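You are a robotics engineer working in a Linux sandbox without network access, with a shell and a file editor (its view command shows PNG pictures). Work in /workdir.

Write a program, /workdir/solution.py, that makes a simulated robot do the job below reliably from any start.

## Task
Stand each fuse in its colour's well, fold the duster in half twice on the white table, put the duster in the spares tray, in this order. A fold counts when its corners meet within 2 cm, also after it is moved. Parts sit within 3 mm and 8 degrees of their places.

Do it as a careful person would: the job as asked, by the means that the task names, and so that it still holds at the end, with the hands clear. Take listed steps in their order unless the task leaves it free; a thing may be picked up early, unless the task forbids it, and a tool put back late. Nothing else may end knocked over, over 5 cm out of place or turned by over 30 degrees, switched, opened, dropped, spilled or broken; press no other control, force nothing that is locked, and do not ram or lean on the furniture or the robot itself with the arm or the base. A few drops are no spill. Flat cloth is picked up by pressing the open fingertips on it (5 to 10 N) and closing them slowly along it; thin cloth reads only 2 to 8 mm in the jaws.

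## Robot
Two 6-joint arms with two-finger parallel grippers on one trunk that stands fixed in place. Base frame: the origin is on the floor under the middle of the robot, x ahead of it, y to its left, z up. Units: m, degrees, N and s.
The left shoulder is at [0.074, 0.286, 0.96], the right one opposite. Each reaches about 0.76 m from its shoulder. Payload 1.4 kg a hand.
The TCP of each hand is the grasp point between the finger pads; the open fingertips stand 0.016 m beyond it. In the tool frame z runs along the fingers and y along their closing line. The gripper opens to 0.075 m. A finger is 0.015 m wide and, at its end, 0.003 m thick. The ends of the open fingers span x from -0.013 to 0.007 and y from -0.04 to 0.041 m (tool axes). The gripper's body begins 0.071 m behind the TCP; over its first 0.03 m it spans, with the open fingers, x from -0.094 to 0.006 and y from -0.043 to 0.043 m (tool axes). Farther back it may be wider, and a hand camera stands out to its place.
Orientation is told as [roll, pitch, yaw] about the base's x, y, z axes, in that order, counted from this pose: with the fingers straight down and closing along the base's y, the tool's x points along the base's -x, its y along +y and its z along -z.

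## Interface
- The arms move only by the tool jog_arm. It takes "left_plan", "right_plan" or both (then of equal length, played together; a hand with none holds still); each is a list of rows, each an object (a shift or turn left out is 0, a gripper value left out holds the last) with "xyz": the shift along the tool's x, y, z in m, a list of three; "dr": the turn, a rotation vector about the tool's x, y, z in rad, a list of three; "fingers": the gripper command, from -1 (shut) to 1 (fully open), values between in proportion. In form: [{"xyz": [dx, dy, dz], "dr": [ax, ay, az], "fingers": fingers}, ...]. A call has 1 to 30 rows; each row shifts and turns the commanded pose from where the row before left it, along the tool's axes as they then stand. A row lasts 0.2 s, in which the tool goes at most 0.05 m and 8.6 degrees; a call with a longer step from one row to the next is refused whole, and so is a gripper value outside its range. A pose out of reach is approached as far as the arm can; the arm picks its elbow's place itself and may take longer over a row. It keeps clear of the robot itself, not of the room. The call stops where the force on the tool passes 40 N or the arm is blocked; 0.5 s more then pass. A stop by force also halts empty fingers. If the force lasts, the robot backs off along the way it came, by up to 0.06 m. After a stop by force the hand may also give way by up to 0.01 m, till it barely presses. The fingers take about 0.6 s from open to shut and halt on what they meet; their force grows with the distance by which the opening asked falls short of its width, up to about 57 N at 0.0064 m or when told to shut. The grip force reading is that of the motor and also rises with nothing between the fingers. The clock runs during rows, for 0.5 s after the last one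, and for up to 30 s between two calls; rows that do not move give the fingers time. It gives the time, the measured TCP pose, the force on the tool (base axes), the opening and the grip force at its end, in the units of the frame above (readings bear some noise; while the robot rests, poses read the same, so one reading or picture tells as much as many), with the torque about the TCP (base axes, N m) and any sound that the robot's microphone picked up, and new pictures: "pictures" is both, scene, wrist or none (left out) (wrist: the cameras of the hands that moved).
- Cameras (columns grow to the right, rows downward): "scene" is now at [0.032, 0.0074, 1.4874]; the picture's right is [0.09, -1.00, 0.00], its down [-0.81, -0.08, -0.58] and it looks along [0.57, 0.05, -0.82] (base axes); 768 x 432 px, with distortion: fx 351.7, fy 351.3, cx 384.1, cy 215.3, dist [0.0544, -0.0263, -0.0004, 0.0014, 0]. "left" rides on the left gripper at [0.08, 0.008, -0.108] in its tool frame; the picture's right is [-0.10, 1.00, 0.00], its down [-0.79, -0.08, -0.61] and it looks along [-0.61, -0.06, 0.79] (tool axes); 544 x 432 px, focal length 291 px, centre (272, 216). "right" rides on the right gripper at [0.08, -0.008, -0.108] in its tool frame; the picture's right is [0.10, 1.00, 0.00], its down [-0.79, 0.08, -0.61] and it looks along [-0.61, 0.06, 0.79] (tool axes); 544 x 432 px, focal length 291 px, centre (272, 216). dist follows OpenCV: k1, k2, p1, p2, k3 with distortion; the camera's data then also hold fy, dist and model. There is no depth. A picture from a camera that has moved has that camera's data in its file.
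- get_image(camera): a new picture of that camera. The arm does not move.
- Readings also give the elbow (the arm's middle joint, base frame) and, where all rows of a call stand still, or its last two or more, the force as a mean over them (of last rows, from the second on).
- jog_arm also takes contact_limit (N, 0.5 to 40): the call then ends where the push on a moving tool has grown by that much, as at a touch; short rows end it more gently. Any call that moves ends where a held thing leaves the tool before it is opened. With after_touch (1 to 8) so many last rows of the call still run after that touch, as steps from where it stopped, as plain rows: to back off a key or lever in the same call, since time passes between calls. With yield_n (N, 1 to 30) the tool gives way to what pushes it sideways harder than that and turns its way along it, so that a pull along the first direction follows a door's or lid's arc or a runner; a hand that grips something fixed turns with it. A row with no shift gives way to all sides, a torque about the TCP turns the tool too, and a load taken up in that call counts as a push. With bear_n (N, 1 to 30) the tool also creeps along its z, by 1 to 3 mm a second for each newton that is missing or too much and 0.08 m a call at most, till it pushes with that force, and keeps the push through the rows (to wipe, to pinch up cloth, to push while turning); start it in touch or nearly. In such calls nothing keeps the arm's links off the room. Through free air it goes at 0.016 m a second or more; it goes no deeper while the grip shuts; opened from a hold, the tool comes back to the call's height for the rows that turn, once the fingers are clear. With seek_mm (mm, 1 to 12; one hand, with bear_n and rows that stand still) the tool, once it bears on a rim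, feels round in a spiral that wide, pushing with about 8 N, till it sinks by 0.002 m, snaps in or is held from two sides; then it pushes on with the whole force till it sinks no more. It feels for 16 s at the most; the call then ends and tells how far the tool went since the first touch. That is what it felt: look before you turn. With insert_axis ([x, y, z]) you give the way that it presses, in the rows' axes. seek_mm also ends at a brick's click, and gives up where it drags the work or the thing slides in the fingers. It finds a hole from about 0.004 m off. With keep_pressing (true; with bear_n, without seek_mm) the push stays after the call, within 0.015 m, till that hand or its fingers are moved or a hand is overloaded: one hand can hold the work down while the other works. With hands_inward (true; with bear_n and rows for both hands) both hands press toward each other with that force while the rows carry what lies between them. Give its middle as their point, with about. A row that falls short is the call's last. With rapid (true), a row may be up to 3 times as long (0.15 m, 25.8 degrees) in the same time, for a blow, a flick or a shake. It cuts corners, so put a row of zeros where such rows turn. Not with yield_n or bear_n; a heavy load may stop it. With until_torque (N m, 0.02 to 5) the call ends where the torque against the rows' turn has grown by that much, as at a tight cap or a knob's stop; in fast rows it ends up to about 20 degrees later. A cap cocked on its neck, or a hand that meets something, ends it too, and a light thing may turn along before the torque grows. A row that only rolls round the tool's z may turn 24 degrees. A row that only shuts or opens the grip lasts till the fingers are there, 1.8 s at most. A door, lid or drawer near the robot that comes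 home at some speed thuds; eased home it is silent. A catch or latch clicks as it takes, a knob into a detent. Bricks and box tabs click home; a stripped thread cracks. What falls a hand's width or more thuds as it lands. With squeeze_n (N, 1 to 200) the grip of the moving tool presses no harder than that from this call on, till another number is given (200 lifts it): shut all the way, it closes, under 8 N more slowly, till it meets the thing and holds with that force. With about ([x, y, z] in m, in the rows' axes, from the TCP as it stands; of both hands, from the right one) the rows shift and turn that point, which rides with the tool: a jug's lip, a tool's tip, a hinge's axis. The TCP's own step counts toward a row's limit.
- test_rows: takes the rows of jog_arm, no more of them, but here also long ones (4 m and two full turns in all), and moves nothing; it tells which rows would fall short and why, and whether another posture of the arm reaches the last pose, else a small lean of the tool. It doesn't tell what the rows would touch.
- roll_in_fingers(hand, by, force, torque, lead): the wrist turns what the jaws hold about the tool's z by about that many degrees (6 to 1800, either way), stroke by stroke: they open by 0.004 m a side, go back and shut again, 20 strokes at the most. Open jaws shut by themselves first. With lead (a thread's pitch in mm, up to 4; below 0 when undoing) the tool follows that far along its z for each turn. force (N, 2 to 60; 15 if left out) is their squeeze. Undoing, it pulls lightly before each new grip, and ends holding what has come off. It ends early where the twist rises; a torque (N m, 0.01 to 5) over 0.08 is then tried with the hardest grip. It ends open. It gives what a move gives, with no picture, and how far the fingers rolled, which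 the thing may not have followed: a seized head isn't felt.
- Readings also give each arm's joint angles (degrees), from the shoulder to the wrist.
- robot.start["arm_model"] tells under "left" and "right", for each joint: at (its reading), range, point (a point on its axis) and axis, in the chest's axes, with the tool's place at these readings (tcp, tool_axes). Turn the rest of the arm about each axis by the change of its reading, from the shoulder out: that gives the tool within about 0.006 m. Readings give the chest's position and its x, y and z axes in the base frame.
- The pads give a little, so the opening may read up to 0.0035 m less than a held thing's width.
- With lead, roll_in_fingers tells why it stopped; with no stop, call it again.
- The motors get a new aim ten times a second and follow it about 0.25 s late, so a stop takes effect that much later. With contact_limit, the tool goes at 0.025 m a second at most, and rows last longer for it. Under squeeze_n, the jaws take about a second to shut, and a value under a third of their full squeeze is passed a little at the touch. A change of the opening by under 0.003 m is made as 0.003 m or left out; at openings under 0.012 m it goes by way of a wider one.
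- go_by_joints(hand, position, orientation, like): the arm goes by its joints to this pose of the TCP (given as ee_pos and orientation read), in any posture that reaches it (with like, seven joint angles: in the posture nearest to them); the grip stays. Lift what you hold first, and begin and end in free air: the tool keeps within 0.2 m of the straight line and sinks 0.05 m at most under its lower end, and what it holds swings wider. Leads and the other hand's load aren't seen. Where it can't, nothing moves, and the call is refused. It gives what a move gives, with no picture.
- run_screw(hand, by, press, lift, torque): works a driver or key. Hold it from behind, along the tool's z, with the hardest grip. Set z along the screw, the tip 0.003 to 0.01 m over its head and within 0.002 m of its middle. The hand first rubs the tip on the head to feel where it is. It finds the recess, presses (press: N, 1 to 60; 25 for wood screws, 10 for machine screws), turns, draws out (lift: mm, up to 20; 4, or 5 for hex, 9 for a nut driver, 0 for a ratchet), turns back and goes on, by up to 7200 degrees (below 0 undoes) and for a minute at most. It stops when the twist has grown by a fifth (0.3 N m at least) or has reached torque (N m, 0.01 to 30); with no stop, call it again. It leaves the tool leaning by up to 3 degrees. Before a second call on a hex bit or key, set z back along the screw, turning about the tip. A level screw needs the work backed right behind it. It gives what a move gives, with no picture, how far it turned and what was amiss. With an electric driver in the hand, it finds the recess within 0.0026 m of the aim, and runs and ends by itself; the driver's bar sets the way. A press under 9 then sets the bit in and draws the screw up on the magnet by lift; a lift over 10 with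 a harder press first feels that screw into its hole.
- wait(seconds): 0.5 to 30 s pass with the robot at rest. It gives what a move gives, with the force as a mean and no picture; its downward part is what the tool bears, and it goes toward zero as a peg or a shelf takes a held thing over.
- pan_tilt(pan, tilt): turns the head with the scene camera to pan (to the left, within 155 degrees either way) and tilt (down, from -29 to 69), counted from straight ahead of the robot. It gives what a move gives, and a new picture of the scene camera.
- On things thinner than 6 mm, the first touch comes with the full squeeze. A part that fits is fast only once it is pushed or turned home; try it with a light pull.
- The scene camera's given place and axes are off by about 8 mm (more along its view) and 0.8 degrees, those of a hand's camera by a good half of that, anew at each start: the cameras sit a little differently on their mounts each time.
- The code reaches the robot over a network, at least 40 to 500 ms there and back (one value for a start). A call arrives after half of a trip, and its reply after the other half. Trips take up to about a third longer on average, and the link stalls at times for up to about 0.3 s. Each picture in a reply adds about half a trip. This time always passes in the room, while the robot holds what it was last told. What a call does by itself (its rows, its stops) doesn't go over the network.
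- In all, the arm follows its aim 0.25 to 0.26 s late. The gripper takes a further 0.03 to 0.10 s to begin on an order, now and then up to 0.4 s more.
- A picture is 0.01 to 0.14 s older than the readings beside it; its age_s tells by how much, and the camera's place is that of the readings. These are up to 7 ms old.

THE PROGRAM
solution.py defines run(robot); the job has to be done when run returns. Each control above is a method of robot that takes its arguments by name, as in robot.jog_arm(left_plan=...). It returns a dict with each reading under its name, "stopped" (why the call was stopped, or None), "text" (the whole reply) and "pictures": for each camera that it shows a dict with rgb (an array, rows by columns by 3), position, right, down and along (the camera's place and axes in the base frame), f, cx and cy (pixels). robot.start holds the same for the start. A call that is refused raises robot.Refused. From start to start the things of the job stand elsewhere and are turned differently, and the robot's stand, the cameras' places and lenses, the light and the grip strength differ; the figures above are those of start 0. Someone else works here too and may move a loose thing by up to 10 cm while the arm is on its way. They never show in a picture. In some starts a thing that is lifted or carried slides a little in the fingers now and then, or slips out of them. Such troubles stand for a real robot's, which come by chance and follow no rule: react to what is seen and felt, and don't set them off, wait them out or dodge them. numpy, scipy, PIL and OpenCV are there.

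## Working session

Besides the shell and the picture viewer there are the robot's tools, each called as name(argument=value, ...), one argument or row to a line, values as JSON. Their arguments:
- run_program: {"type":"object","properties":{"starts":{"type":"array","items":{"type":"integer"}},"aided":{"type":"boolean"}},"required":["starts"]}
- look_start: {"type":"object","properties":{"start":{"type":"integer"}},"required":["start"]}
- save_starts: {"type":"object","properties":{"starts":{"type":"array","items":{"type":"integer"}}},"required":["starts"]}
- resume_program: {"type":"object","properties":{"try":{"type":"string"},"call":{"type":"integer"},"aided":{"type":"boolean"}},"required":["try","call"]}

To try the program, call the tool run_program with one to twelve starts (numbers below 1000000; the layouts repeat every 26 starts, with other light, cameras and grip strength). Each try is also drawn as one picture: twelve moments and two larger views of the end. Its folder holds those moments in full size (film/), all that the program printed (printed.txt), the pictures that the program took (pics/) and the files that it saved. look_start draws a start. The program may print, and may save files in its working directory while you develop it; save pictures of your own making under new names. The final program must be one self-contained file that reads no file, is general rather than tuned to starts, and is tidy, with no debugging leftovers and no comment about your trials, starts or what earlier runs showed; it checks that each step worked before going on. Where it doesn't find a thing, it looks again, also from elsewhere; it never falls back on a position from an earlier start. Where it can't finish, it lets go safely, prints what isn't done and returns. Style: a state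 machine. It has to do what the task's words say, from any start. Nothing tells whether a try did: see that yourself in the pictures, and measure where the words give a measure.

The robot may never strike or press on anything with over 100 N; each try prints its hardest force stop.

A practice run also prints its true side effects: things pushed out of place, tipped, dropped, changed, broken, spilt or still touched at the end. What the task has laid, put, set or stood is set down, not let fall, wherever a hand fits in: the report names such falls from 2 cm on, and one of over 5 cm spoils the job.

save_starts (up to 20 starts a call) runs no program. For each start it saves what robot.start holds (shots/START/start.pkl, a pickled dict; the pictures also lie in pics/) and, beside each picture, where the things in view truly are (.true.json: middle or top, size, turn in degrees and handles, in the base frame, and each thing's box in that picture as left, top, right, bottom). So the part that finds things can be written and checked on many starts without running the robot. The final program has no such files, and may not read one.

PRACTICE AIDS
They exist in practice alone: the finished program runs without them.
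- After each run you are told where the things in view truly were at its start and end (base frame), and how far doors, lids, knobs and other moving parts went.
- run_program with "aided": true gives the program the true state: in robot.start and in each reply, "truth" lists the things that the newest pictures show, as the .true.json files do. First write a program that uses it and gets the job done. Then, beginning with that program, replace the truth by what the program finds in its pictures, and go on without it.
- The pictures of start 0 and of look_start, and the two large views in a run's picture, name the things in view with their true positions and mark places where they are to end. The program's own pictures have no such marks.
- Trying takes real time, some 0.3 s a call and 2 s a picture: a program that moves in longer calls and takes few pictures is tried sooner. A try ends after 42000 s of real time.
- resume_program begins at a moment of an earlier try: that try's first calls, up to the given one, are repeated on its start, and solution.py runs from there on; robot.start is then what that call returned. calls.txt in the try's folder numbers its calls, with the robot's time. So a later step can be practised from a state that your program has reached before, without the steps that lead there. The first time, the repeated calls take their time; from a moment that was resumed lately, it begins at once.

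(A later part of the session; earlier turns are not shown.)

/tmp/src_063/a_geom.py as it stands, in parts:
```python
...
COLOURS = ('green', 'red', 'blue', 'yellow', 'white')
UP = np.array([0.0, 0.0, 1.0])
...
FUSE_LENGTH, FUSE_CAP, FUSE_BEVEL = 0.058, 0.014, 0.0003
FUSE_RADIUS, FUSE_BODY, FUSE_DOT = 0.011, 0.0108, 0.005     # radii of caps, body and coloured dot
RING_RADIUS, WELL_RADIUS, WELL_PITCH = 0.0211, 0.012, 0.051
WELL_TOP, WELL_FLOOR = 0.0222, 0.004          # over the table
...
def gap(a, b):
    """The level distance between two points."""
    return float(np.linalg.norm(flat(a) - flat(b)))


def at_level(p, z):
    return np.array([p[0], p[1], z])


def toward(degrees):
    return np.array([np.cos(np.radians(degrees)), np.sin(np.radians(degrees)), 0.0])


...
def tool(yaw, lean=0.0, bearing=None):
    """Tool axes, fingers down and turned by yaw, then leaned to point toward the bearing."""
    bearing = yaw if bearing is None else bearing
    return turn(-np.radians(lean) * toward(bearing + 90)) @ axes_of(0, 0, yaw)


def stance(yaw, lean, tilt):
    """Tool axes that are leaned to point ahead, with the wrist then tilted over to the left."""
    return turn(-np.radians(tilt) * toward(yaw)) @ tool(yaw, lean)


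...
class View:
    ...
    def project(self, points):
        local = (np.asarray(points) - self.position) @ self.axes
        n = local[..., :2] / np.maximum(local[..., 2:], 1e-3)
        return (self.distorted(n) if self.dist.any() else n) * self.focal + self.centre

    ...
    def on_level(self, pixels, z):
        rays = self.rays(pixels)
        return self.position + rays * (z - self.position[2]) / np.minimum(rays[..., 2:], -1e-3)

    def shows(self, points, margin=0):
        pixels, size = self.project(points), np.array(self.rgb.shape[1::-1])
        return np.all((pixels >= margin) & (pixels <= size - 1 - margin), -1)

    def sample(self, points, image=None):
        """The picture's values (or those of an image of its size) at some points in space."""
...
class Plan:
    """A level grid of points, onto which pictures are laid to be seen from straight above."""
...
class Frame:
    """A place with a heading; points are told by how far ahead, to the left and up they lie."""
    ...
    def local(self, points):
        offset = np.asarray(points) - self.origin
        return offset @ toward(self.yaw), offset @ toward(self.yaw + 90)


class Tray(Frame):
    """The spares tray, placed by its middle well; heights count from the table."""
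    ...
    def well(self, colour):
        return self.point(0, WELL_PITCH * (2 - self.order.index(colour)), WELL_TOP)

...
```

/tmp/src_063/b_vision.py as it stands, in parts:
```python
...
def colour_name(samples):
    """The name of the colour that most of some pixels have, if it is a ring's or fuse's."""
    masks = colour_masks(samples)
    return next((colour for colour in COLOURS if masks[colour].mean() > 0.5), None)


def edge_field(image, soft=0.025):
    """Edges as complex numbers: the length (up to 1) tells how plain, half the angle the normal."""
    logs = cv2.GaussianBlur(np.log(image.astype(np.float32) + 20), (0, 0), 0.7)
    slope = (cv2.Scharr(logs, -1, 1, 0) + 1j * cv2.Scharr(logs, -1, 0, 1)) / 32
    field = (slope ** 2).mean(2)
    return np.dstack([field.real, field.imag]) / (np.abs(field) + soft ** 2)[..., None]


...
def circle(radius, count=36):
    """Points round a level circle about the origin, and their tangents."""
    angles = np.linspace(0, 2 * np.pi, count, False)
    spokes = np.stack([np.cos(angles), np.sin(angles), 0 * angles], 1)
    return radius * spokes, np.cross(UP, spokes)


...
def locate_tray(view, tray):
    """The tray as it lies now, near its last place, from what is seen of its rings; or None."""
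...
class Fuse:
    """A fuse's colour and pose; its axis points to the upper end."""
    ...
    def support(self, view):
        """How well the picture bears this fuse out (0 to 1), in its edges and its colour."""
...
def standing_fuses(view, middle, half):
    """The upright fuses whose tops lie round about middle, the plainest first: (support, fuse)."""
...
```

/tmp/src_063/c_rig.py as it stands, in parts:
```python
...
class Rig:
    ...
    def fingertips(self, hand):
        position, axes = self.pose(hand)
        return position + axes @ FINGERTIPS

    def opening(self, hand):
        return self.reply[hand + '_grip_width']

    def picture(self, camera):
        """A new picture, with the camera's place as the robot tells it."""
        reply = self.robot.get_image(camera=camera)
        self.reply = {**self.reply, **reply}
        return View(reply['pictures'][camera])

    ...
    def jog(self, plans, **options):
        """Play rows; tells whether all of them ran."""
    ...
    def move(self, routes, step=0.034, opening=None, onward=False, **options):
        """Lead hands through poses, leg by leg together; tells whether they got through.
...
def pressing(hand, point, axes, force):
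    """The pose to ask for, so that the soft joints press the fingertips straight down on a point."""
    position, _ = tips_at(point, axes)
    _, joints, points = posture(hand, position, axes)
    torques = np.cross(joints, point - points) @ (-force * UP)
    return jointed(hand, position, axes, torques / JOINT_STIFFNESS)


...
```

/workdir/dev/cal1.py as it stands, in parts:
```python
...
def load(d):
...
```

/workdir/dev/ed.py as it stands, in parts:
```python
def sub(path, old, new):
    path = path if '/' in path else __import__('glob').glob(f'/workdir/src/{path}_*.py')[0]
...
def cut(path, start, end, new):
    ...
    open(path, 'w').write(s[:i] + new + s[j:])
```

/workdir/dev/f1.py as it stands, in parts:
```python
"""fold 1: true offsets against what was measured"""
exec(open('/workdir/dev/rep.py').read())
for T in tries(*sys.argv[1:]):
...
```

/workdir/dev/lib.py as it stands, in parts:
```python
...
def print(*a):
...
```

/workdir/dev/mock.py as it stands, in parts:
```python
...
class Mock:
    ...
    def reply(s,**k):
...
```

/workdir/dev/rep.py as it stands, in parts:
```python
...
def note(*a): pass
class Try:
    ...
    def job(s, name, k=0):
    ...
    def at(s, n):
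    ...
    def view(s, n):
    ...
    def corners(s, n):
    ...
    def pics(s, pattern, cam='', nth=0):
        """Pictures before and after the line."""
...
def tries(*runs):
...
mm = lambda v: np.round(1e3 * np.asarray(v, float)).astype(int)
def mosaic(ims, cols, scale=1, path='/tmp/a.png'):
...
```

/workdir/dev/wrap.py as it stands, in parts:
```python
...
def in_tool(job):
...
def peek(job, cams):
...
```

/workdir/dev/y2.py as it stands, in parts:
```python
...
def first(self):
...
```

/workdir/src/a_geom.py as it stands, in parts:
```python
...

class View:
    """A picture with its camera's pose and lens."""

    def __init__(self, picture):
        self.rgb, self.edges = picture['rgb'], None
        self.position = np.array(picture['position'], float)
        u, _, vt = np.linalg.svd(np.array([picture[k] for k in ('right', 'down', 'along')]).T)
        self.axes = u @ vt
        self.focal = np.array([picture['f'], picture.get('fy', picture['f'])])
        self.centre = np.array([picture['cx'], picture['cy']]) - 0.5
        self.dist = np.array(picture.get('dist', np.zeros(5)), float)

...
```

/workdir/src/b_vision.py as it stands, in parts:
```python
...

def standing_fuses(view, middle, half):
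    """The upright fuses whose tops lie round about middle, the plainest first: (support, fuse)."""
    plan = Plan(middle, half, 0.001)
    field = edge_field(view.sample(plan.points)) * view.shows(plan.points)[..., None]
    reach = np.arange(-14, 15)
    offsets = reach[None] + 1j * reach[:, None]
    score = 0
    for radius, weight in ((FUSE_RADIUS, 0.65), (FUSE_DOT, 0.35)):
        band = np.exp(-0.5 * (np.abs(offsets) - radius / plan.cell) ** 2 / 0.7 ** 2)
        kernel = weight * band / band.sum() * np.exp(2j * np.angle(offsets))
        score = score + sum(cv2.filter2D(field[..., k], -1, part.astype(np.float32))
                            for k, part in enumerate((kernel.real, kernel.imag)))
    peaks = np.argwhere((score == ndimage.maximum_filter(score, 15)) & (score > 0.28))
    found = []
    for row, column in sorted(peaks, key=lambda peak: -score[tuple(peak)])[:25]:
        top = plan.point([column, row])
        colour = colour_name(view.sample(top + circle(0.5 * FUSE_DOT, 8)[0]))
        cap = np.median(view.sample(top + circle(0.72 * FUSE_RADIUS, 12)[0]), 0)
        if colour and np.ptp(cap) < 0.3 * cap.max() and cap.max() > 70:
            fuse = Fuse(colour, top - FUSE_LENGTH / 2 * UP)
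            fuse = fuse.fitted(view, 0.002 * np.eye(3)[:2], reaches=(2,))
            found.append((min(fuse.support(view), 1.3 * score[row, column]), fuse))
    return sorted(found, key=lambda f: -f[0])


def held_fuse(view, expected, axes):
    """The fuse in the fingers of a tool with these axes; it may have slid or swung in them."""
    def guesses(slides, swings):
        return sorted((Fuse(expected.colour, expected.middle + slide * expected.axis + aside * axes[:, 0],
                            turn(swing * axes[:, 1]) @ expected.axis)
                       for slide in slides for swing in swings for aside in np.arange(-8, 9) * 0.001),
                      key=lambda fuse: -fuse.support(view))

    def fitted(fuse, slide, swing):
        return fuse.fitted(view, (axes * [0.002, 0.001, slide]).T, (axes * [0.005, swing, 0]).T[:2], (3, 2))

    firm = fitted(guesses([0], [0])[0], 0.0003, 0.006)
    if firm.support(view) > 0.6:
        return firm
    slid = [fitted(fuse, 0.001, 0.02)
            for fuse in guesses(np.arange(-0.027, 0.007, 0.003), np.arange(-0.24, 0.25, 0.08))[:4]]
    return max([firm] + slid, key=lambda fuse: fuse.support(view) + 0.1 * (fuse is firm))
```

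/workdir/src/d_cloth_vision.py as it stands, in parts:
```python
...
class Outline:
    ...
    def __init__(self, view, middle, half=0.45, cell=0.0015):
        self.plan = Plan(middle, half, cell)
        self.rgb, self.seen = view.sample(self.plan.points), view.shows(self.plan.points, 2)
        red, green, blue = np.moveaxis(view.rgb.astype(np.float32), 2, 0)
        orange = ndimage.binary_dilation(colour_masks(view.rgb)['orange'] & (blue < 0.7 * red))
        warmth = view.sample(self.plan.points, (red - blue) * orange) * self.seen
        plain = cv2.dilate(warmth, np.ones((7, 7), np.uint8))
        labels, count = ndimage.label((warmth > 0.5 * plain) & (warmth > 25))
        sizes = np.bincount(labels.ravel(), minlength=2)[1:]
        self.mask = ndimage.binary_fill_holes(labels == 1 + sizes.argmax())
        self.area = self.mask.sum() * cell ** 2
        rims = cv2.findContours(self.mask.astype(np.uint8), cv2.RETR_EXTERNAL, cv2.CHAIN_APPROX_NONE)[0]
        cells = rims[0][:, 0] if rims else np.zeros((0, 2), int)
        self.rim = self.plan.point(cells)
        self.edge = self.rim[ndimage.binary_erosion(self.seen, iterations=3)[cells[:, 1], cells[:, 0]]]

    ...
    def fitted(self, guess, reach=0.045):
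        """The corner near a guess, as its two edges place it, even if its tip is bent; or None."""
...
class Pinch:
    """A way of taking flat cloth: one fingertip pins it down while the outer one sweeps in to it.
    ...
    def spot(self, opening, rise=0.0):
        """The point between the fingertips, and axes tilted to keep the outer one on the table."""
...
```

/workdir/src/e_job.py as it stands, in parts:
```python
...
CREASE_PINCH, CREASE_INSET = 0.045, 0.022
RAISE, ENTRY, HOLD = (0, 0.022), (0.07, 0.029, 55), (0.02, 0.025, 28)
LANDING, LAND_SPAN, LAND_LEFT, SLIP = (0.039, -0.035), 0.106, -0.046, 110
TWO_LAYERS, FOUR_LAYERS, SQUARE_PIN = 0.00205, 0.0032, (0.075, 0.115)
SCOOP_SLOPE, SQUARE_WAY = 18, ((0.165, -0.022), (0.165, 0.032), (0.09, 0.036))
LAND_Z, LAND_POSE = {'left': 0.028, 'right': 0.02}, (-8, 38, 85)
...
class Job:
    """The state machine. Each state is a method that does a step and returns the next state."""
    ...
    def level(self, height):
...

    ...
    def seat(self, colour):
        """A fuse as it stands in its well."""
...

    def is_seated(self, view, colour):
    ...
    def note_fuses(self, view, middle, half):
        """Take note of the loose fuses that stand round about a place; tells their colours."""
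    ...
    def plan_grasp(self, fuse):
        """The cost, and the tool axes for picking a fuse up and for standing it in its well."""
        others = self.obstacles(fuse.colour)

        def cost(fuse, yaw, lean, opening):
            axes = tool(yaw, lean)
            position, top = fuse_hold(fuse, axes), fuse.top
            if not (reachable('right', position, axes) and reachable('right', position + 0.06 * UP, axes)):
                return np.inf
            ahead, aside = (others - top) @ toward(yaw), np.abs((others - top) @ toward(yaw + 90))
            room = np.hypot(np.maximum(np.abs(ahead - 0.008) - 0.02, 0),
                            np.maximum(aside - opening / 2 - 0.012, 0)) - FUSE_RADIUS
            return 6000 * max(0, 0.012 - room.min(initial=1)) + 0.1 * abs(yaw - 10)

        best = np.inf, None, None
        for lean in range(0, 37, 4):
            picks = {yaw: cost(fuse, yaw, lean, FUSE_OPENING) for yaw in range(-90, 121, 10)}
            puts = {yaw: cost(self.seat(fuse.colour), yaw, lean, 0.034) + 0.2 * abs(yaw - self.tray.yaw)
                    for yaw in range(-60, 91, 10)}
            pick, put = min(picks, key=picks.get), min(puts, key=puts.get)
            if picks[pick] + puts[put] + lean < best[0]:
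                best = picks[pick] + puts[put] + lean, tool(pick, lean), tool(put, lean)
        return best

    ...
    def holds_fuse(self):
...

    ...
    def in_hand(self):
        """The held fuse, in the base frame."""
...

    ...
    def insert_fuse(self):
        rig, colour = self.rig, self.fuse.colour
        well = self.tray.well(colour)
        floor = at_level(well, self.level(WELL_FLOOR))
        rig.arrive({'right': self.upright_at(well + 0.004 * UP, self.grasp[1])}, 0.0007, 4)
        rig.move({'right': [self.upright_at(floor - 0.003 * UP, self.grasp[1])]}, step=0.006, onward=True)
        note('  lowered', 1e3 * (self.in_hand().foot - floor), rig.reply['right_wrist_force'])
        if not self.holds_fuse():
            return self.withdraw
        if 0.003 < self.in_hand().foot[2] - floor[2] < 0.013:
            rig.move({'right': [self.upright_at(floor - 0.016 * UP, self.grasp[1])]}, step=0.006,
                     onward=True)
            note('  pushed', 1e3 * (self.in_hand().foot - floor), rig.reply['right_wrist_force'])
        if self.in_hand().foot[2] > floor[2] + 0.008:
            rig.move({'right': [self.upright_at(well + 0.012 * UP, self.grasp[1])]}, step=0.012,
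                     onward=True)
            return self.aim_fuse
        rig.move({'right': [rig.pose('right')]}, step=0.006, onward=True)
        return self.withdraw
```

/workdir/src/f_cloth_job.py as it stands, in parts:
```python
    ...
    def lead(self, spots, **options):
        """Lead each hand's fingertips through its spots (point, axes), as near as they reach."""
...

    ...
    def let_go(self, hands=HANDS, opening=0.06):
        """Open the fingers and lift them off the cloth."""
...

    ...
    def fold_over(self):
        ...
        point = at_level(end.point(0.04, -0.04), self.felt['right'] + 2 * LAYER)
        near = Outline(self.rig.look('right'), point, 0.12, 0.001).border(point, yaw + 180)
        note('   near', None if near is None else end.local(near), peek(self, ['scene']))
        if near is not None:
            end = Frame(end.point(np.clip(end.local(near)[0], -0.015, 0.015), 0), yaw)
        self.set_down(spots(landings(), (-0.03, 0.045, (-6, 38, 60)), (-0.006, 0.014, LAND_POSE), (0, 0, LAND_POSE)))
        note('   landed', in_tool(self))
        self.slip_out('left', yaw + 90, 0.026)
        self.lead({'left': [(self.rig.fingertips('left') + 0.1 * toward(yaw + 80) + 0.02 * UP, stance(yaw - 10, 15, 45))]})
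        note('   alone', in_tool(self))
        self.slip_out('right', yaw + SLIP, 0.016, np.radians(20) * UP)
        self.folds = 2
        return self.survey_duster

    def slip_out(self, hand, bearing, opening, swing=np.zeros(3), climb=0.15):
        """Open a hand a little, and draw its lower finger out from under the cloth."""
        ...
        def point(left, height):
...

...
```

View /tmp/a.png

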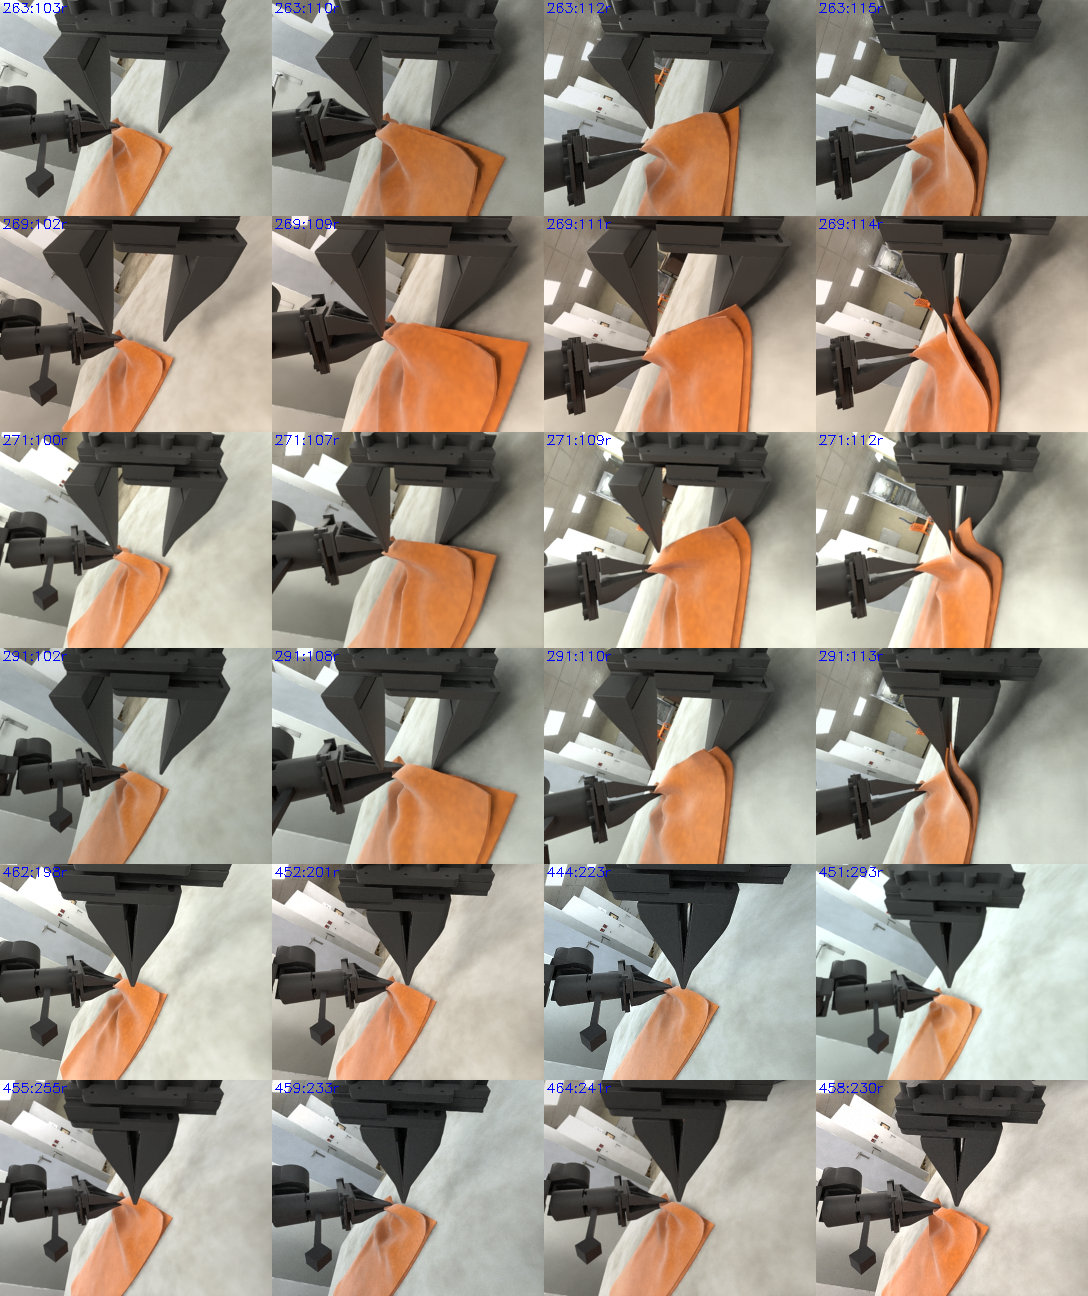

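```bash
cd /workdir && cat > dev/f6.py <<'EOF'
"""fold 2: shift at the raise, grip, landing and result"""
exec(open('/workdir/dev/rep.py').read())
M=np.array([toward(15),toward(105),UP])
f=lambda v: '('+' '.join(map(str,np.atleast_1d(mm(v))))+')'
for T in tries(*sys.argv[1:]):
    if 'landed' not in T.trace: continue
    try:
        S={r[1]:int(r[0]) for r in T.states[::-1]}
        a=T.pics('corner right','right',-1)
        n0=T.pics('t=.* raise_end','right')[1][0]; n1=T.pics('t=.* take_corners','right')[1][0]
        shift=M@(T.corners(n1)[2]-T.corners(n0)[2]); m=re.search(r'   end .* (0\.\d+)$',T.trace,re.M)
        nl=T.pics('landed','right')[0][-1]; ne=T.pics('landed','scene')[1][0]; ns=T.pics('t=.* fold_over','scene')[1][0]
        c=T.corners(nl); rig=T.at(nl); rel=M@((c[1]+c[2])/2-rig.fingertips('right')); tip=M@(rig.fingertips('right')-(c[0]+c[3])/2)
        e=T.corners(ne); sv=re.findall(r'^survey \[.*\] (\S+) size (\S+) (\S+)',T.trace[T.trace.index('landed'):],re.M)[0]
        R=np.array([toward(float(sv[0])),toward(float(sv[0])+90),UP])
        print(T.start,'shift',f(shift[:2]),'seen',m and mm(float(m[1])),'jaw',round(1e3*rig.opening('right'),1),'inset',f([np.hypot(rel[0],rel[2]),rel[1]]),'tip',f(tip[:2]),'slid',f((M@(e[3]-c[3]))[:2]),'fin',f((R@(e[1]+e[2]-e[0]-e[3])/2)[:2]),'spread',round(1e3*max(np.linalg.norm(a-b) for a in e for b in e)),'z',f(e[:,2].max()-.74),'yaw',round(float(sv[0])),'size',f([float(x) for x in sv[1:]]))
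    except Exception as ex: print(T.start,repr(ex))
EOF
python dev/f6.py 063 064
```

```text
391 shift (14 -6) seen None jaw 2.4 inset (40 10) tip (33 -28) slid (-17 11) fin (0 -2) spread 5 z (6) yaw 21 size (189 184)
394 shift (17 -9) seen None jaw 2.5 inset (40 12) tip (28 -13) slid (-3 -7) fin (-5 11) spread 17 z (17) yaw 30 size (192 190)
396 shift (46 -6) seen None jaw 2.4 inset (9 8) tip (37 -17) slid (-6 -2) fin (16 -6) spread 31 z (13) yaw 34 size (192 177)
399 shift (23 -8) seen None jaw 2.4 inset (25 18) tip (25 -32) slid (-9 8) fin (-10 2) spread 17 z (8) yaw 32 size (198 186)
402 shift (16 -6) seen None jaw 2.5 inset (24 3) tip (17 -21) slid (-10 5) fin (0 7) spread 10 z (8) yaw 19 size (189 189)
408 shift (15 -8) seen None jaw 2.5 inset (29 5) tip (26 -21) slid (-1 -1) fin (0 8) spread 13 z (11) yaw 11 size (188 189)
419 shift (15 -7) seen None jaw 2.5 inset (36 9) tip (39 -25) slid (-7 -1) fin (2 0) spread 9 z (5) yaw 16 size (193 184)
421 shift (16 -5) seen None jaw 2.7 inset (26 9) tip (22 -30) slid (-2 1) fin (-8 12) spread 18 z (8) yaw 12 size (194 192)
424 shift (16 -5) seen None jaw 2.7 inset (37 8) tip (32 -25) slid (-5 5) fin (-3 5) spread 9 z (6) yaw 17 size (189 186)
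427 shift (17 -6) seen None jaw 2.6 inset (37 20) tip (30 -23) slid (-9 37) fin (-7 -1) spread 9 z (4) yaw 22 size (191 190)
430 shift (18 -7) seen None jaw 2.5 inset (29 0) tip (11 -13) slid (-11 15) fin (-6 1) spread 9 z (6) yaw 17 size (192 189)
435 shift (18 -6) seen None jaw 2.5 inset (46 12) tip (48 -30) slid (-11 -5) fin (4 -4) spread 9 z (6) yaw 26 size (195 192)
442 shift (19 -9) seen 17 jaw 2.6 inset (33 11) tip (23 -21) slid (-4 0) fin (1 13) spread 16 z (5) yaw 13 size (190 192)
444 shift (20 -8) seen 19 jaw 3.0 inset (37 -11) tip (23 -21) slid (-8 0) fin (-1 0) spread 28 z (27) yaw 28 size (188 189)
449 shift (21 -9) seen 19 jaw 2.6 inset (33 16) tip (25 -20) slid (-17 21) fin (-7 23) spread 28 z (11) yaw 22 size (203 201)
451 shift (23 -7) seen 20 jaw 2.5 inset (27 12) tip (22 -31) slid (-14 -5) fin (-2 22) spread 24 z (2) yaw 25 size (189 193)
452 shift (24 -8) seen 21 jaw 2.6 inset (37 7) tip (23 -35) slid (-10 4) fin (-16 -23) spread 32 z (7) yaw 29 size (192 186)
455 shift (14 -8) seen 15 jaw 2.6 inset (38 6) tip (30 -23) slid (-9 -3) fin (-2 2) spread 6 z (5) yaw 21 size (187 187)
458 shift (18 -7) seen 18 jaw 2.4 inset (34 15) tip (22 -31) slid (-2 8) fin (-6 4) spread 15 z (12) yaw 14 size (189 189)
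459 shift (19 -4) seen 18 jaw 2.5 inset (29 9) tip (26 -25) slid (-8 -8) fin (-1 0) spread 6 z (5) yaw 29 size (187 180)
462 shift (35 -13) seen 30 jaw 2.3 inset (42 -2) tip (30 -37) slid (-8 36) fin (-31 -38) spread 51 z (5) yaw 16 size (203 188)
464 shift (16 -5) seen 17 jaw 2.4 inset (33 14) tip (23 -29) slid (-5 1) fin (-6 -4) spread 10 z (5) yaw 25 size (190 188)
```

```bash
cd /workdir && cat > /tmp/e1.py <<'EOF'
from ed import *
sub('a', "        self.rgb, self.edges = picture['rgb'], None", "        self.rgb, self.edges = balanced(picture['rgb']), None")
sub('a', "class View:", '''def balanced(rgb):
    """A picture without its colour cast, which is told from its greyish parts."""
    pixels = np.float32(rgb[::4, ::4]).reshape(-1, 3)
    high, low = pixels.max(1), pixels.min(1)
    grey = np.vstack([pixels[(low > 0.65 * high) & (high > 50) & (high < 250)], np.ones(3)])
    gains = np.median(grey.mean(1, keepdims=True) / grey, 0)
    return cv2.transform(np.ascontiguousarray(rgb), np.diag(gains))


class View:''')
sub('d', "sizes = np.bincount(labels.ravel(), minlength=2)[1:]", "sizes = np.bincount(labels.ravel(), warmth.ravel() ** 2, minlength=2)[1:]")
sub('e', "        for lean in range(0, 37, 4):", "        for lean in range(-28, 37, 4):")
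sub('e', """            if picks[pick] + puts[put] + lean < best[0]:
                best = picks[pick] + puts[put] + lean, tool(pick, lean), tool(put, lean)
""", """            total = picks[pick] + puts[put] + max(lean, -2 * lean)
            if total < best[0]:
                best = total, tool(pick, lean), tool(put, lean)
""")
sub('e', """        if not self.holds_fuse():
            return self.withdraw
        if 0.003 <""", """        if not self.holds_fuse():
            return self.withdraw
        if self.in_hand().foot[2] > floor[2] + 0.008:
            rig.jog({'right': [{}, {}]}, bear_n=8, seek_mm=5, insert_axis=(-self.held.axis).tolist())
            note('  sought', 1e3 * (self.in_hand().foot - floor), rig.reply['right_wrist_force'], np.degrees(self.in_hand().axis[:2]))
        if 0.003 <""")
sub('e', "RAISE, ENTRY, HOLD = (0, 0.022), (0.07,", "RAISE, ENTRY, HOLD = (-0.002, 0.034), (0.068,")
sub('e', "(0.039, -0.035), 0.106, -0.046", "(0.039, -0.031), 0.106, -0.044")
sub('f', """        self.lead({'left': [(self.rig.fingertips('left') + 0.1 * toward(yaw + 80) + 0.02 * UP, stance(yaw - 10, 15, 45))]})
        note('   alone', in_tool(self))
        self.slip_out('right', yaw + SLIP, 0.016, np.radians(20) * UP)
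""", """        pin = Pinch('left', at_level(end.point(*HALF_PIN), self.felt['left']), yaw - 55, 0, 4)
        self.lead({'left': [pin.spot(Pinch.OPENING, 0.07)]}, step=0.02, opening=Pinch.OPENING)
        self.rig.move({'left': [pressing('left', *pin.spot(Pinch.OPENING), 4)]}, step=0.01)
        note('   alone', peek(self, ['left']), in_tool(self), np.round(1e3 * (self.rig.fingertips('left') - pin.pin)))
        self.slip_out('right', yaw + SLIP, 0.016, np.radians(20) * UP)
        self.let_go(['left'], Pinch.OPENING)
""")
sub('e', "SCOOP_SLOPE,", "HALF_PIN = 0.11, -0.085\nSCOOP_SLOPE,")
EOF
PYTHONPATH=/workdir/dev python /tmp/e1.py && cat > /tmp/q.py <<'EOF'
exec(open('/workdir/dev/rep.py').read())
import json,time
for s in range(26):
    d=f'/workdir/shots/{s}'
    st=pickle.load(open(d+'/start.pkl','rb')); tr={}
    for f in glob.glob(d+'/pics/*.true.json'):
        J=json.load(open(f))
        for t in (J if isinstance(J,list) else J.get('things',J)):
            tr[t['name']+('T' if 'top' in t and 'middle' not in t else '')]=t
    if s==0: print(list(tr), tr.get('spares trayT'))
    t=tr.get('spares trayT') or tr.get('spares tray'); yaw=t['turn']+90 if 'turn' in t else t['turn_deg']+90
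    o=np.array(t.get('top') or t['middle']); o=at_level(o-(0.158 if 'top' in t else 0.127)*toward(yaw),0.7622)
    j=Job.__new__(Job); j.tray=Tray(o,yaw,COLOURS); j.seated=set(); j.loose={c:Fuse(c,tr[c+' spare fuse']['middle']) for c in COLOURS if c+' spare fuse' in tr}
    out=[]
    for c,f in j.loose.items():
        cost,a,b=j.plan_grasp(f); out.append(f"{c[0]} {cost:.0f}/"+(f"{np.degrees(np.arcsin(-a[2,0])):.0f}" if a is not None else '-'))
    print(s,*out,end=' | ' if s%2==0 else '\n')
EOF
python /tmp/q.py
```

```text
['green spare fuse', 'red spare fuse', 'blue spare fuse', 'yellow spare fuse', 'white spare fuse', 'duster', 'white tableT', 'spares trayT'] {'name': 'spares tray', 'top': [0.642, -0.243, 0.744], 'size': [0.246, 0.248], 'yaw': -77.0}Traceback (most recent call last):
  File "/tmp/q.py", line 11, in <module>
    t=tr.get('spares trayT') or tr.get('spares tray'); yaw=t['turn']+90 if 'turn' in t else t['turn_deg']+90
                                                                                            ~^^^^^^^^^^^^
KeyError: 'turn_deg'
```

```bash
cd /workdir && sed -i "s/yaw=t\['turn'\].*/yaw=t['yaw']+90/; /if s==0/d" /tmp/q.py && time python /tmp/q.py
```

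```text
Traceback (most recent call last):
  File "/tmp/q.py", line 12, in <module>
    j=Job.__new__(Job); j.tray=Tray(o,yaw,COLOURS); j.seated=set(); j.loose={c:Fuse(c,tr[c+' spare fuse']['middle']) for c in COLOURS if c+' spare fuse' in tr}
                                                                                      ~~~~~~~~~~~~~~~~~~~^^^^^^^^^^
KeyError: 'middle'

real	0m0.610s
user	0m0.724s
sys	0m0.074s
```

```bash
cd /workdir && python -c "
import json,glob
print(open(glob.glob('shots/0/pics/*scene*.true.json')[0]).read()[:400].replace('\n',' '))"
```

```text
{"time_s": 0.0, "things": [{"name": "green spare fuse", "centre": [0.397, -0.263, 0.769], "size": [0.022, 0.022, 0.058], "yaw": -96.0, "tilt": 0, "foot_top_z": [0.74, 0.798], "box": [515, 269, 533, 289]}, {"name": "red spare fuse", "centre": [0.496, -0.064, 0.769], "size": [0.022, 0.022, 0.058], "yaw": -45.0, "tilt": 0, "foot_top_z": [0.74, 0.798], "box": [429, 224, 441, 244]}, {"name": "blue spar
```

```bash
cd /workdir && sed -i "s/'middle'/'centre'/g" /tmp/q.py && cp /tmp/q.py dev/g2.py && time python /tmp/q.py
```

```text
0 g 1/-0 r 7/-0 b 9/-0 y 1/-0 w 6/-0 | 1 g 0/-0 r 0/-0 b 4/-0 y 0/-0 w 6/-0
2 g 1/-0 r 4/-0 b 5/-0 y 1/-0 w 1/-0 | 3 g 5/-0 r 6/-0 b 1/-0 y 5/-0 w 7/-0
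4 g 4/-0 r 1/-0 b 0/-0 y 0/-0 w 4/-0 | 5 g 3/-0 r 1/-0 b 3/-0 y 2/-0 w 7/-0
6 g 7/-0 r 3/-0 b 8/-0 y 11/-0 w 6/-0 | 7 g 4/-0 r 1/-0 b 1/-0 y 1/-0 w 8/-0
8 g 1/-0 r 6/-0 b 1/-0 y 6/-0 w 1/-0 | 9 g 3/-0 r 2/-0 b 6/-0 y 4/-0 w 5/-0
10 g 4/-0 r 1/-0 b 4/-0 y 7/-0 w 5/-0 | 11 g 1/-0 r 1/-0 b 1/-0 y 1/-0 w 1/-0
12 g 8/-0 r 0/-0 b 0/-0 y 2/-0 w 0/-0 | 13 g 5/-0 r 1/-0 b 1/-0 y 1/-0 w 7/-0
14 g 0/-0 r 0/-0 b 0/-0 y 0/-0 w 0/-0 | 15 g 1/-0 r 1/-0 b 1/-0 y 1/-0 w 1/-0
16 g 1/-0 r 3/-0 b 1/-0 y 1/-0 w 1/-0 | 17 g 4/-0 r 1/-0 b 1/-0 y 7/-0 w 1/-0
18 g 0/-0 r 5/-0 b 4/-0 y 2/-0 w 6/-0 | 19 g 1/-0 r 1/-0 b 1/-0 y 3/-0 w 1/-0
20 g 6/-0 r 0/-0 b 0/-0 y 0/-0 w 5/-0 | 21 g 4/-0 r 1/-0 b 1/-0 y 30/-12 w 6/-0
22 g 1/-0 r 2/-0 b 1/-0 y 3/-0 w 1/-0 | 23 g 7/-0 r 3/-0 b 0/-0 y 0/-0 w 7/4
24 g 5/-0 r 1/-0 b 1/-0 y 6/-0 w 1/-0 | 25 g 0/-0 r 0/-0 b 0/-0 y 0/-0 w 1/-0
real	0m24.148s
user	0m23.993s
sys	0m0.079s
```

```bash
cd /workdir && sed -i 's/range(-28, 37, 4)/range(-20, 33, 4)/' src/e_job.py && cat > dev/g3.py <<'EOF'
"""scene surveys of the fuses against the truth"""
exec(open('/workdir/dev/rep.py').read())
lows=[]; fal=[]
for T in tries(*sys.argv[1:]):
    k=sum(r[1]=='survey_fuses' for r in T.states); bad=[]; tr={}
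    for i in range(min(k,7)):
        j=T.job('survey_fuses',i); P=T.pics('t=.* survey_fuses','scene',i)[1]
        if not P: continue
        n=P[0]; v=T.view(n)
        for m in range(1,n+1):
            for t in T.log[m][2].get('truth') or []:
                if 'fuse' in t['name']: tr[t['name'].split()[0]]=np.array(t['centre'])
        j.tray=locate_tray(v,j.tray) or j.tray
        j.seated={c for c in COLOURS if j.is_seated(v,c)}; j.loose={}; j.note_fuses(v,j.tray.point(0,0.05),0.36)
        for c,p in tr.items():
            st=p[2]>0.771
            if st!=(c in j.seated): s=j.seat(c); f=s.fitted(v,0.003*np.eye(3)[:2],reaches=(3,2)); bad.append(f'{n}:{c} seated={st} sup {f.support(v):.2f} hole {colour_name(v.sample(j.tray.well(c) + circle(0.5 * WELL_RADIUS, 8)[0]))}')
            elif not st and c not in j.loose: bad.append(f'{n}:{c} missed '+str([(round(s,2),f.colour) for s,f in standing_fuses(v,at_level(p,j.level(FUSE_LENGTH)),0.03)]))
            elif not st and gap(j.loose[c].middle,p)>0.02: bad.append(f'{n}:{c} off')
    print(T.start,bad)
EOF
time python dev/g3.py 064 031 | cut -c1-420
```

```text
442 []
444 []
449 []
451 []
452 []
455 ['31:blue missed []', "47:white missed [(np.float64(0.36), 'white')]", "68:white missed [(np.float64(0.35), 'white')]"]
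457 ["31:white missed [(np.float64(0.32), 'white')]", "114:white missed [(np.float64(0.39), 'white')]"]
458 ['31:blue missed []', '61:blue missed []', '77:blue off']
459 []
462 []
463 ['31:blue off', '31:white off', '45:white off', '59:white off', '85:white off']
464 []
26 ["83:white missed [(np.float64(0.37), 'white')]", '103:white seated=True sup 0.25 hole None', '130:white seated=True sup 0.24 hole None', '159:white seated=True sup 0.25 hole None']
27 []
28 []
29 []
30 []
32 []
33 ['29:green off', '29:blue off', '29:white off', '47:green off', '47:white off', '72:white off']
34 []
35 []
37 ['29:blue off', '29:white off', '55:white off']
38 []
39 []
real	1m19.628s
user	1m16.201s
sys	0m2.966s
```

```bash
cd /workdir && cat > /tmp/q.py <<'EOF'
exec(open('/workdir/dev/rep.py').read())
ims=[]
for r,s,n in ((31,26,103),(64,458,77),(64,455,31)):
    T=Try(r,s); v=T.view(n); j=T.job('survey_fuses',-1); tr=locate_tray(v,j.tray) or j.tray
    c=v.project(tr.point(0,-0.08)).astype(int); x0,y0=c[0]-70,c[1]-50
    im=cv2.resize(v.rgb[y0:y0+110,x0:x0+140],None,fx=3,fy=3,interpolation=cv2.INTER_CUBIC)
    for col in COLOURS:
        p=((v.project(tr.well(col))-[x0,y0])*3+1).astype(int); cv2.circle(im,tuple(p),1,(255,0,255),-1)
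    ims.append(im); print(v.sample(tr.well('white') + circle(0.5 * WELL_RADIUS, 8)[0]).tolist())
mosaic(ims,3)
EOF
python /tmp/q.py; grep -n 'white' runs/031_start26/trace.txt | head -12 | cut -c1-150
```

```text
[[139, 139, 138], [21, 20, 15], [11, 9, 5], [23, 23, 18], [64, 63, 54], [163, 162, 155], [214, 214, 212], [212, 214, 215]]
[[24, 24, 24], [19, 19, 19], [21, 21, 20], [27, 27, 26], [23, 23, 24], [15, 15, 16], [14, 15, 16], [18, 18, 19]]
[[30, 32, 32], [19, 20, 20], [22, 23, 24], [32, 32, 34], [35, 36, 38], [14, 15, 15], [24, 25, 25], [36, 37, 37]]
21:survey set() {red: [0.4862 -0.0536 0.7597], green: [0.3866 -0.2533 0.7597], white: [0.3941 -0.3267 0.7597]}
59:survey {'yellow'} {red: [0.4865 -0.0537 0.7597], green: [0.3866 -0.2532 0.7597], white: [0.3941 -0.3268 0.7597]}
103:fuse white [0.3925 -0.3277 0.7597] moved 0.001476
136:seated? white blue 0 0
141:seated? white white 0.17 0.0009378
182:seated? white blue 0 0
186:seated? white white 0.1623 0.0006726
```

View /tmp/a.png

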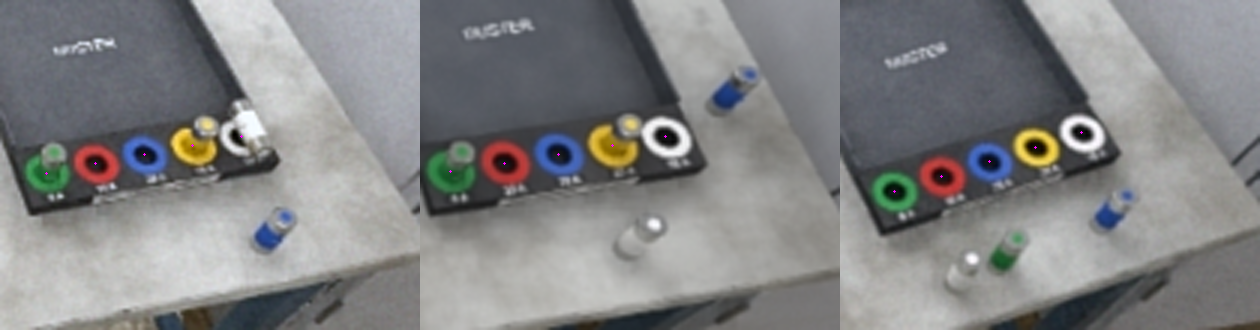

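```bash
cd /workdir && sed -n '103,130p' runs/031_start26/trace.txt | cut -c1-150; grep -A12 'in hand.*0.0205' runs/064_start457/trace.txt | grep -v arrive | cut -c1-120; python dev/at.py 031 'in hand.*0.0255' -1,1 4 0.6 - 26 && cp /tmp/a.png /tmp/b.png && python dev/at.py 031 'seated. white white 0.17' -2,-1 4 0.6 - 26 && python -c "
import cv2,numpy as np
cv2.imwrite('/tmp/a.png',np.hstack([cv2.imread('/tmp/b.png')[:,:652],cv2.imread('/tmp/a.png')[:,:652]]))"
```

```text
fuse white [0.3925 -0.3277 0.7597] moved 0.001476
#87 t=140 grasp_fuse
   arrive {right: [1.4281 -0.2742 -1.3064]} ([-0.3 0.2 0.2])
grasped [-0.0036 -0 -0.0202] 0.0211
#90 t=145 carry_fuse
#91 t=148 aim_fuse
  #92 pic right
in hand 0.5048 [0.0135 -0.0001 0.0255] [-0.0121 14.0349 0.0001]
tray moved 0.002777
#92 t=148 insert_fuse
   arrive {right: [15.9443 -1.7095 -3.0014]} ([0.5 4 -0])
   arrive {right: [0.9445 1.001 -3.7958]} ([-0.1 0.3 -0.2])
   arrive {right: [2.1829 0.4359 -4.3343]} ([-0.1 0.4 0.1])
   arrive {right: [2.1487 0.4495 -4.3247]} ([-0.3 0.6 -0.1])
  lowered [16.1891 2.4515 10.966] (0.2, 0.2, 5)
  pushed [26.2788 2.9479 3.6786] (0.2, 0.9, 5.2)
#99 t=163 withdraw
#101 t=166 survey_fuses
  #103 pic scene
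seated? green green 0.5873 0.0004615
seated? yellow yellow 0.509 0.001179
survey {'yellow', 'green'} {red: [0.4867 -0.0537 0.7597]}
#103 t=169 search_fuses
  #105 pic right
seated? green green 0.7023 0.003297
  #107 pic right
seated? green green 0.06459 0.001493
seated? yellow yellow 0.7254 0.002194
in hand 0.6935 [0.0074 -0.0004 0.0205] [0.138 8.9609 0.0006]
tray moved 0.0009651
#127 t=216 insert_fuse
  lowered [-3.5809 0.1129 14.338] (-3.8, -1.6, 13.5)
#133 t=229 aim_fuse
  #134 pic right
in hand 0.6902 [-0.0078 0.0004 0.0033] [0.1085 -5.7841 -0.0308]
tray moved 0.0008249
#134 t=229 insert_fuse
(259, 1844, 3)
(259, 1304, 3)
```

View /tmp/a.png

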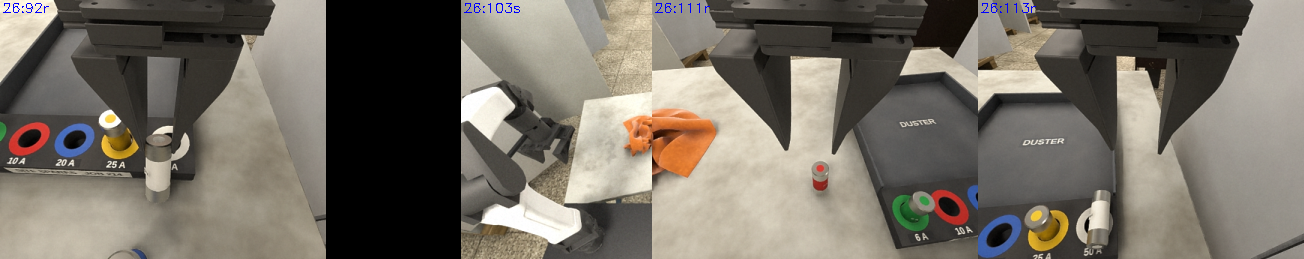

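```bash
cd /workdir && cat > /tmp/e1.py <<'EOF'
from ed import *
sub('b', """    peaks = np.argwhere((score == ndimage.maximum_filter(score, 15)) & (score > 0.28))
    found = []
    for row, column in sorted(peaks, key=lambda peak: -score[tuple(peak)])[:25]:
""", """    found = []
    for row, column in peaks(score, 0.28)[:25]:
""")
sub('b', "def standing_fuses(", '''def peaks(score, least):
    """The rows and columns of a score's peaks, the highest first."""
    cells = np.argwhere((score == ndimage.maximum_filter(score, 15)) & (score > least))
    return sorted(cells, key=lambda cell: -score[tuple(cell)])


def standing_fuses(''')
sub('b', "def held_fuse(", '''def lying_fuses(view, middle, half):
    """The fuses whose axes lie level round about middle, the plainest first: (support, fuse)."""
    plan = Plan(middle, half, 0.0015)
    field = edge_field(view.sample(plan.points)) * view.shows(plan.points)[..., None]
    patch, bearings, scores = Plan(np.zeros(3), 0.033, plan.cell), range(0, 180, 6), []
    for bearing in bearings:
        ahead, aside = Frame(np.zeros(3), bearing).local(patch.points)
        flanks = [np.exp(-0.5 * ((aside - side * 1.07 * FUSE_RADIUS) / plan.cell) ** 2)
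                  * (np.abs(ahead) < FUSE_LENGTH / 2) for side in (-1, 1)]
        along = np.float32(-field @ toward(2 * bearing)[:2])
        scores.append(np.minimum(*[cv2.filter2D(along, -1, band / band.sum()) for band in flanks]))
    found, best = [], np.argmax(scores, 0)
    for row, column in peaks(np.max(scores, 0), 0.2)[:20]:
        centre, axis = plan.point([column, row]), toward(bearings[best[row, column]])
        colour = colour_name(view.sample(centre + circle(0.4 * FUSE_RADIUS, 8)[0]))
        if colour:
            fuse = max((Fuse(colour, centre + 0.002 * slide * axis, axis) for slide in range(-6, 7)),
                       key=lambda fuse: fuse.support(view))
            fuse = fuse.fitted(view, 0.002 * np.eye(3)[:2], [0.05 * UP], (3, 2))
            found.append((fuse.support(view), fuse))
    return sorted(found, key=lambda f: -f[0])


def held_fuse(''')
EOF
PYTHONPATH=/workdir/dev python /tmp/e1.py && cat > /tmp/q.py <<'EOF'
exec(open('/workdir/dev/rep.py').read())
import time
for r,s in ((31,26),(64,457),(64,455),(31,39)):
    T=Try(r,s); j=T.job('search_fuses',-1); k=sum(x[1]=='search_fuses' for x in T.states)
    P=T.pics('t=.* search_fuses','',min(k-1,3))
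    for n in [P[0][-1]]+P[1][:5]:
        v=T.view(n); t=time.time(); mid=v.on_level(v.centre,j.level(0)) if v.rgb.shape[1]<700 else j.tray.point(0,0)
        o=[(round(float(s),2),f.colour,g,*mm(j.tray.local(f.middle)).tolist()) for g in (0,WELL_TOP) for s,f in lying_fuses(v,at_level(mid,j.level(g+FUSE_RADIUS)),0.25)[:2] if s>0.2]
        print(T.start,n,o,round(time.time()-t,1))
EOF
python /tmp/q.py
```

```text
26 103 [(0.49, 'white', 0.0222, -102, -82), (0.22, 'red', 0.0222, 60, 205)] 1.0
26 105 [(0.45, 'red', 0, 60, 210), (0.29, 'white', 0, -95, -91), (0.39, 'red', 0.0222, 57, 208), (0.25, 'yellow', 0.0222, -19, -36)] 1.2
26 107 [(0.34, 'white', 0, -14, -358), (0.34, 'white', 0, -5, -367), (0.33, 'white', 0.0222, -13, -358), (0.32, 'white', 0.0222, -29, -380)] 1.1
26 109 [(0.36, 'yellow', 0, 16, -83), (0.35, 'yellow', 0.0222, -1, -61), (0.28, 'white', 0.0222, -6, -110)] 1.0
26 111 [(0.26, 'white', 0, 4, 87), (0.26, 'white', 0, 68, 205), (0.39, 'white', 0.0222, 0, 97)] 0.9
26 113 [(0.37, 'white', 0, 15, -107), (0.35, 'white', 0, 388, -275), (0.59, 'white', 0.0222, 5, -110), (0.24, 'yellow', 0.0222, 10, -48)] 1.0
457 144 [(0.25, 'white', 0, -241, -25), (0.28, 'white', 0.0222, -243, -17), (0.26, 'white', 0.0222, -86, -243)] 1.2
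457 146 [(0.26, 'white', 0, -80, -252), (0.25, 'white', 0, 32, -4), (0.38, 'white', 0.0222, 5, -2), (0.27, 'white', 0.0222, -86, -243)] 1.1
457 148 [(0.33, 'white', 0, -17, -354), (0.32, 'white', 0, 28, -44), (0.36, 'white', 0.0222, 11, -50), (0.34, 'white', 0.0222, -20, -349)] 1.3
457 150 [(0.42, 'white', 0, 212, 140), (0.41, 'yellow', 0, 20, -85), (0.42, 'white', 0.0222, 168, 143), (0.36, 'yellow', 0.0222, 1, -60)] 1.2
457 152 [(0.23, 'white', 0, 34, -52), (0.38, 'white', 0.0222, 17, -52), (0.32, 'yellow', 0.0222, -21, -53)] 1.0
457 159 [(0.32, 'white', 0, 26, -93), (0.3, 'white', 0, 34, -29), (0.29, 'white', 0.0222, 159, -209), (0.25, 'white', 0.0222, 14, 16)] 1.0
455 68 [(0.44, 'white', 0, 2, 207), (0.29, 'white', 0.0222, -81, -243)] 0.9
455 70 [(0.42, 'red', 0, -9, 225), (0.39, 'white', 0, 2, 238), (0.38, 'white', 0.0222, 13, 0), (0.3, 'red', 0.0222, -24, 208)] 1.0
455 72 [(0.38, 'red', 0, -9, 223), (0.27, 'yellow', 0, -91, 240), (0.35, 'white', 0.0222, 13, 105), (0.34, 'red', 0.0222, -17, 217)] 1.0
455 77 [(0.3, 'white', 0, 52, -101), (0.29, 'white', 0, 26, -101), (0.34, 'white', 0.0222, 6, -101)] 1.0
455 84 [(0.24, 'white', 0, 22, -97), (0.23, 'white', 0, 33, 38), (0.22, 'white', 0.0222, 10, -97)] 1.0
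455 91 [(0.35, 'white', 0, 28, -96), (0.25, 'white', 0, 40, -95), (0.29, 'white', 0.0222, 17, -97)] 1.0
39 99 [(0.46, 'white', 0, 2, 209), (0.23, 'red', 0.0222, -8, 214)] 1.0
39 101 [(0.38, 'red', 0, -7, 222), (0.27, 'white', 0, 34, 115), (0.38, 'red', 0.0222, -12, 217), (0.34, 'white', 0.0222, 11, 106)] 1.2
39 103 [(0.35, 'white', 0, 14, -390), (0.32, 'white', 0, -35, -332), (0.36, 'white', 0.0222, 8, -383), (0.32, 'white', 0.0222, 8, 2)] 1.1
39 105 [(0.42, 'white', 0, 220, 139), (0.28, 'green', 0, -1, 108), (0.47, 'white', 0.0222, 229, 135), (0.36, 'white', 0.0222, 168, 143)] 1.1
39 107 [(0.26, 'white', 0, 186, 378), (0.21, 'white', 0, 24, 71), (0.27, 'white', 0.0222, 7, 90)] 1.0
39 114 [(0.23, 'red', 0, 24, 54), (0.24, 'white', 0.0222, 14, 52)] 0.9
```

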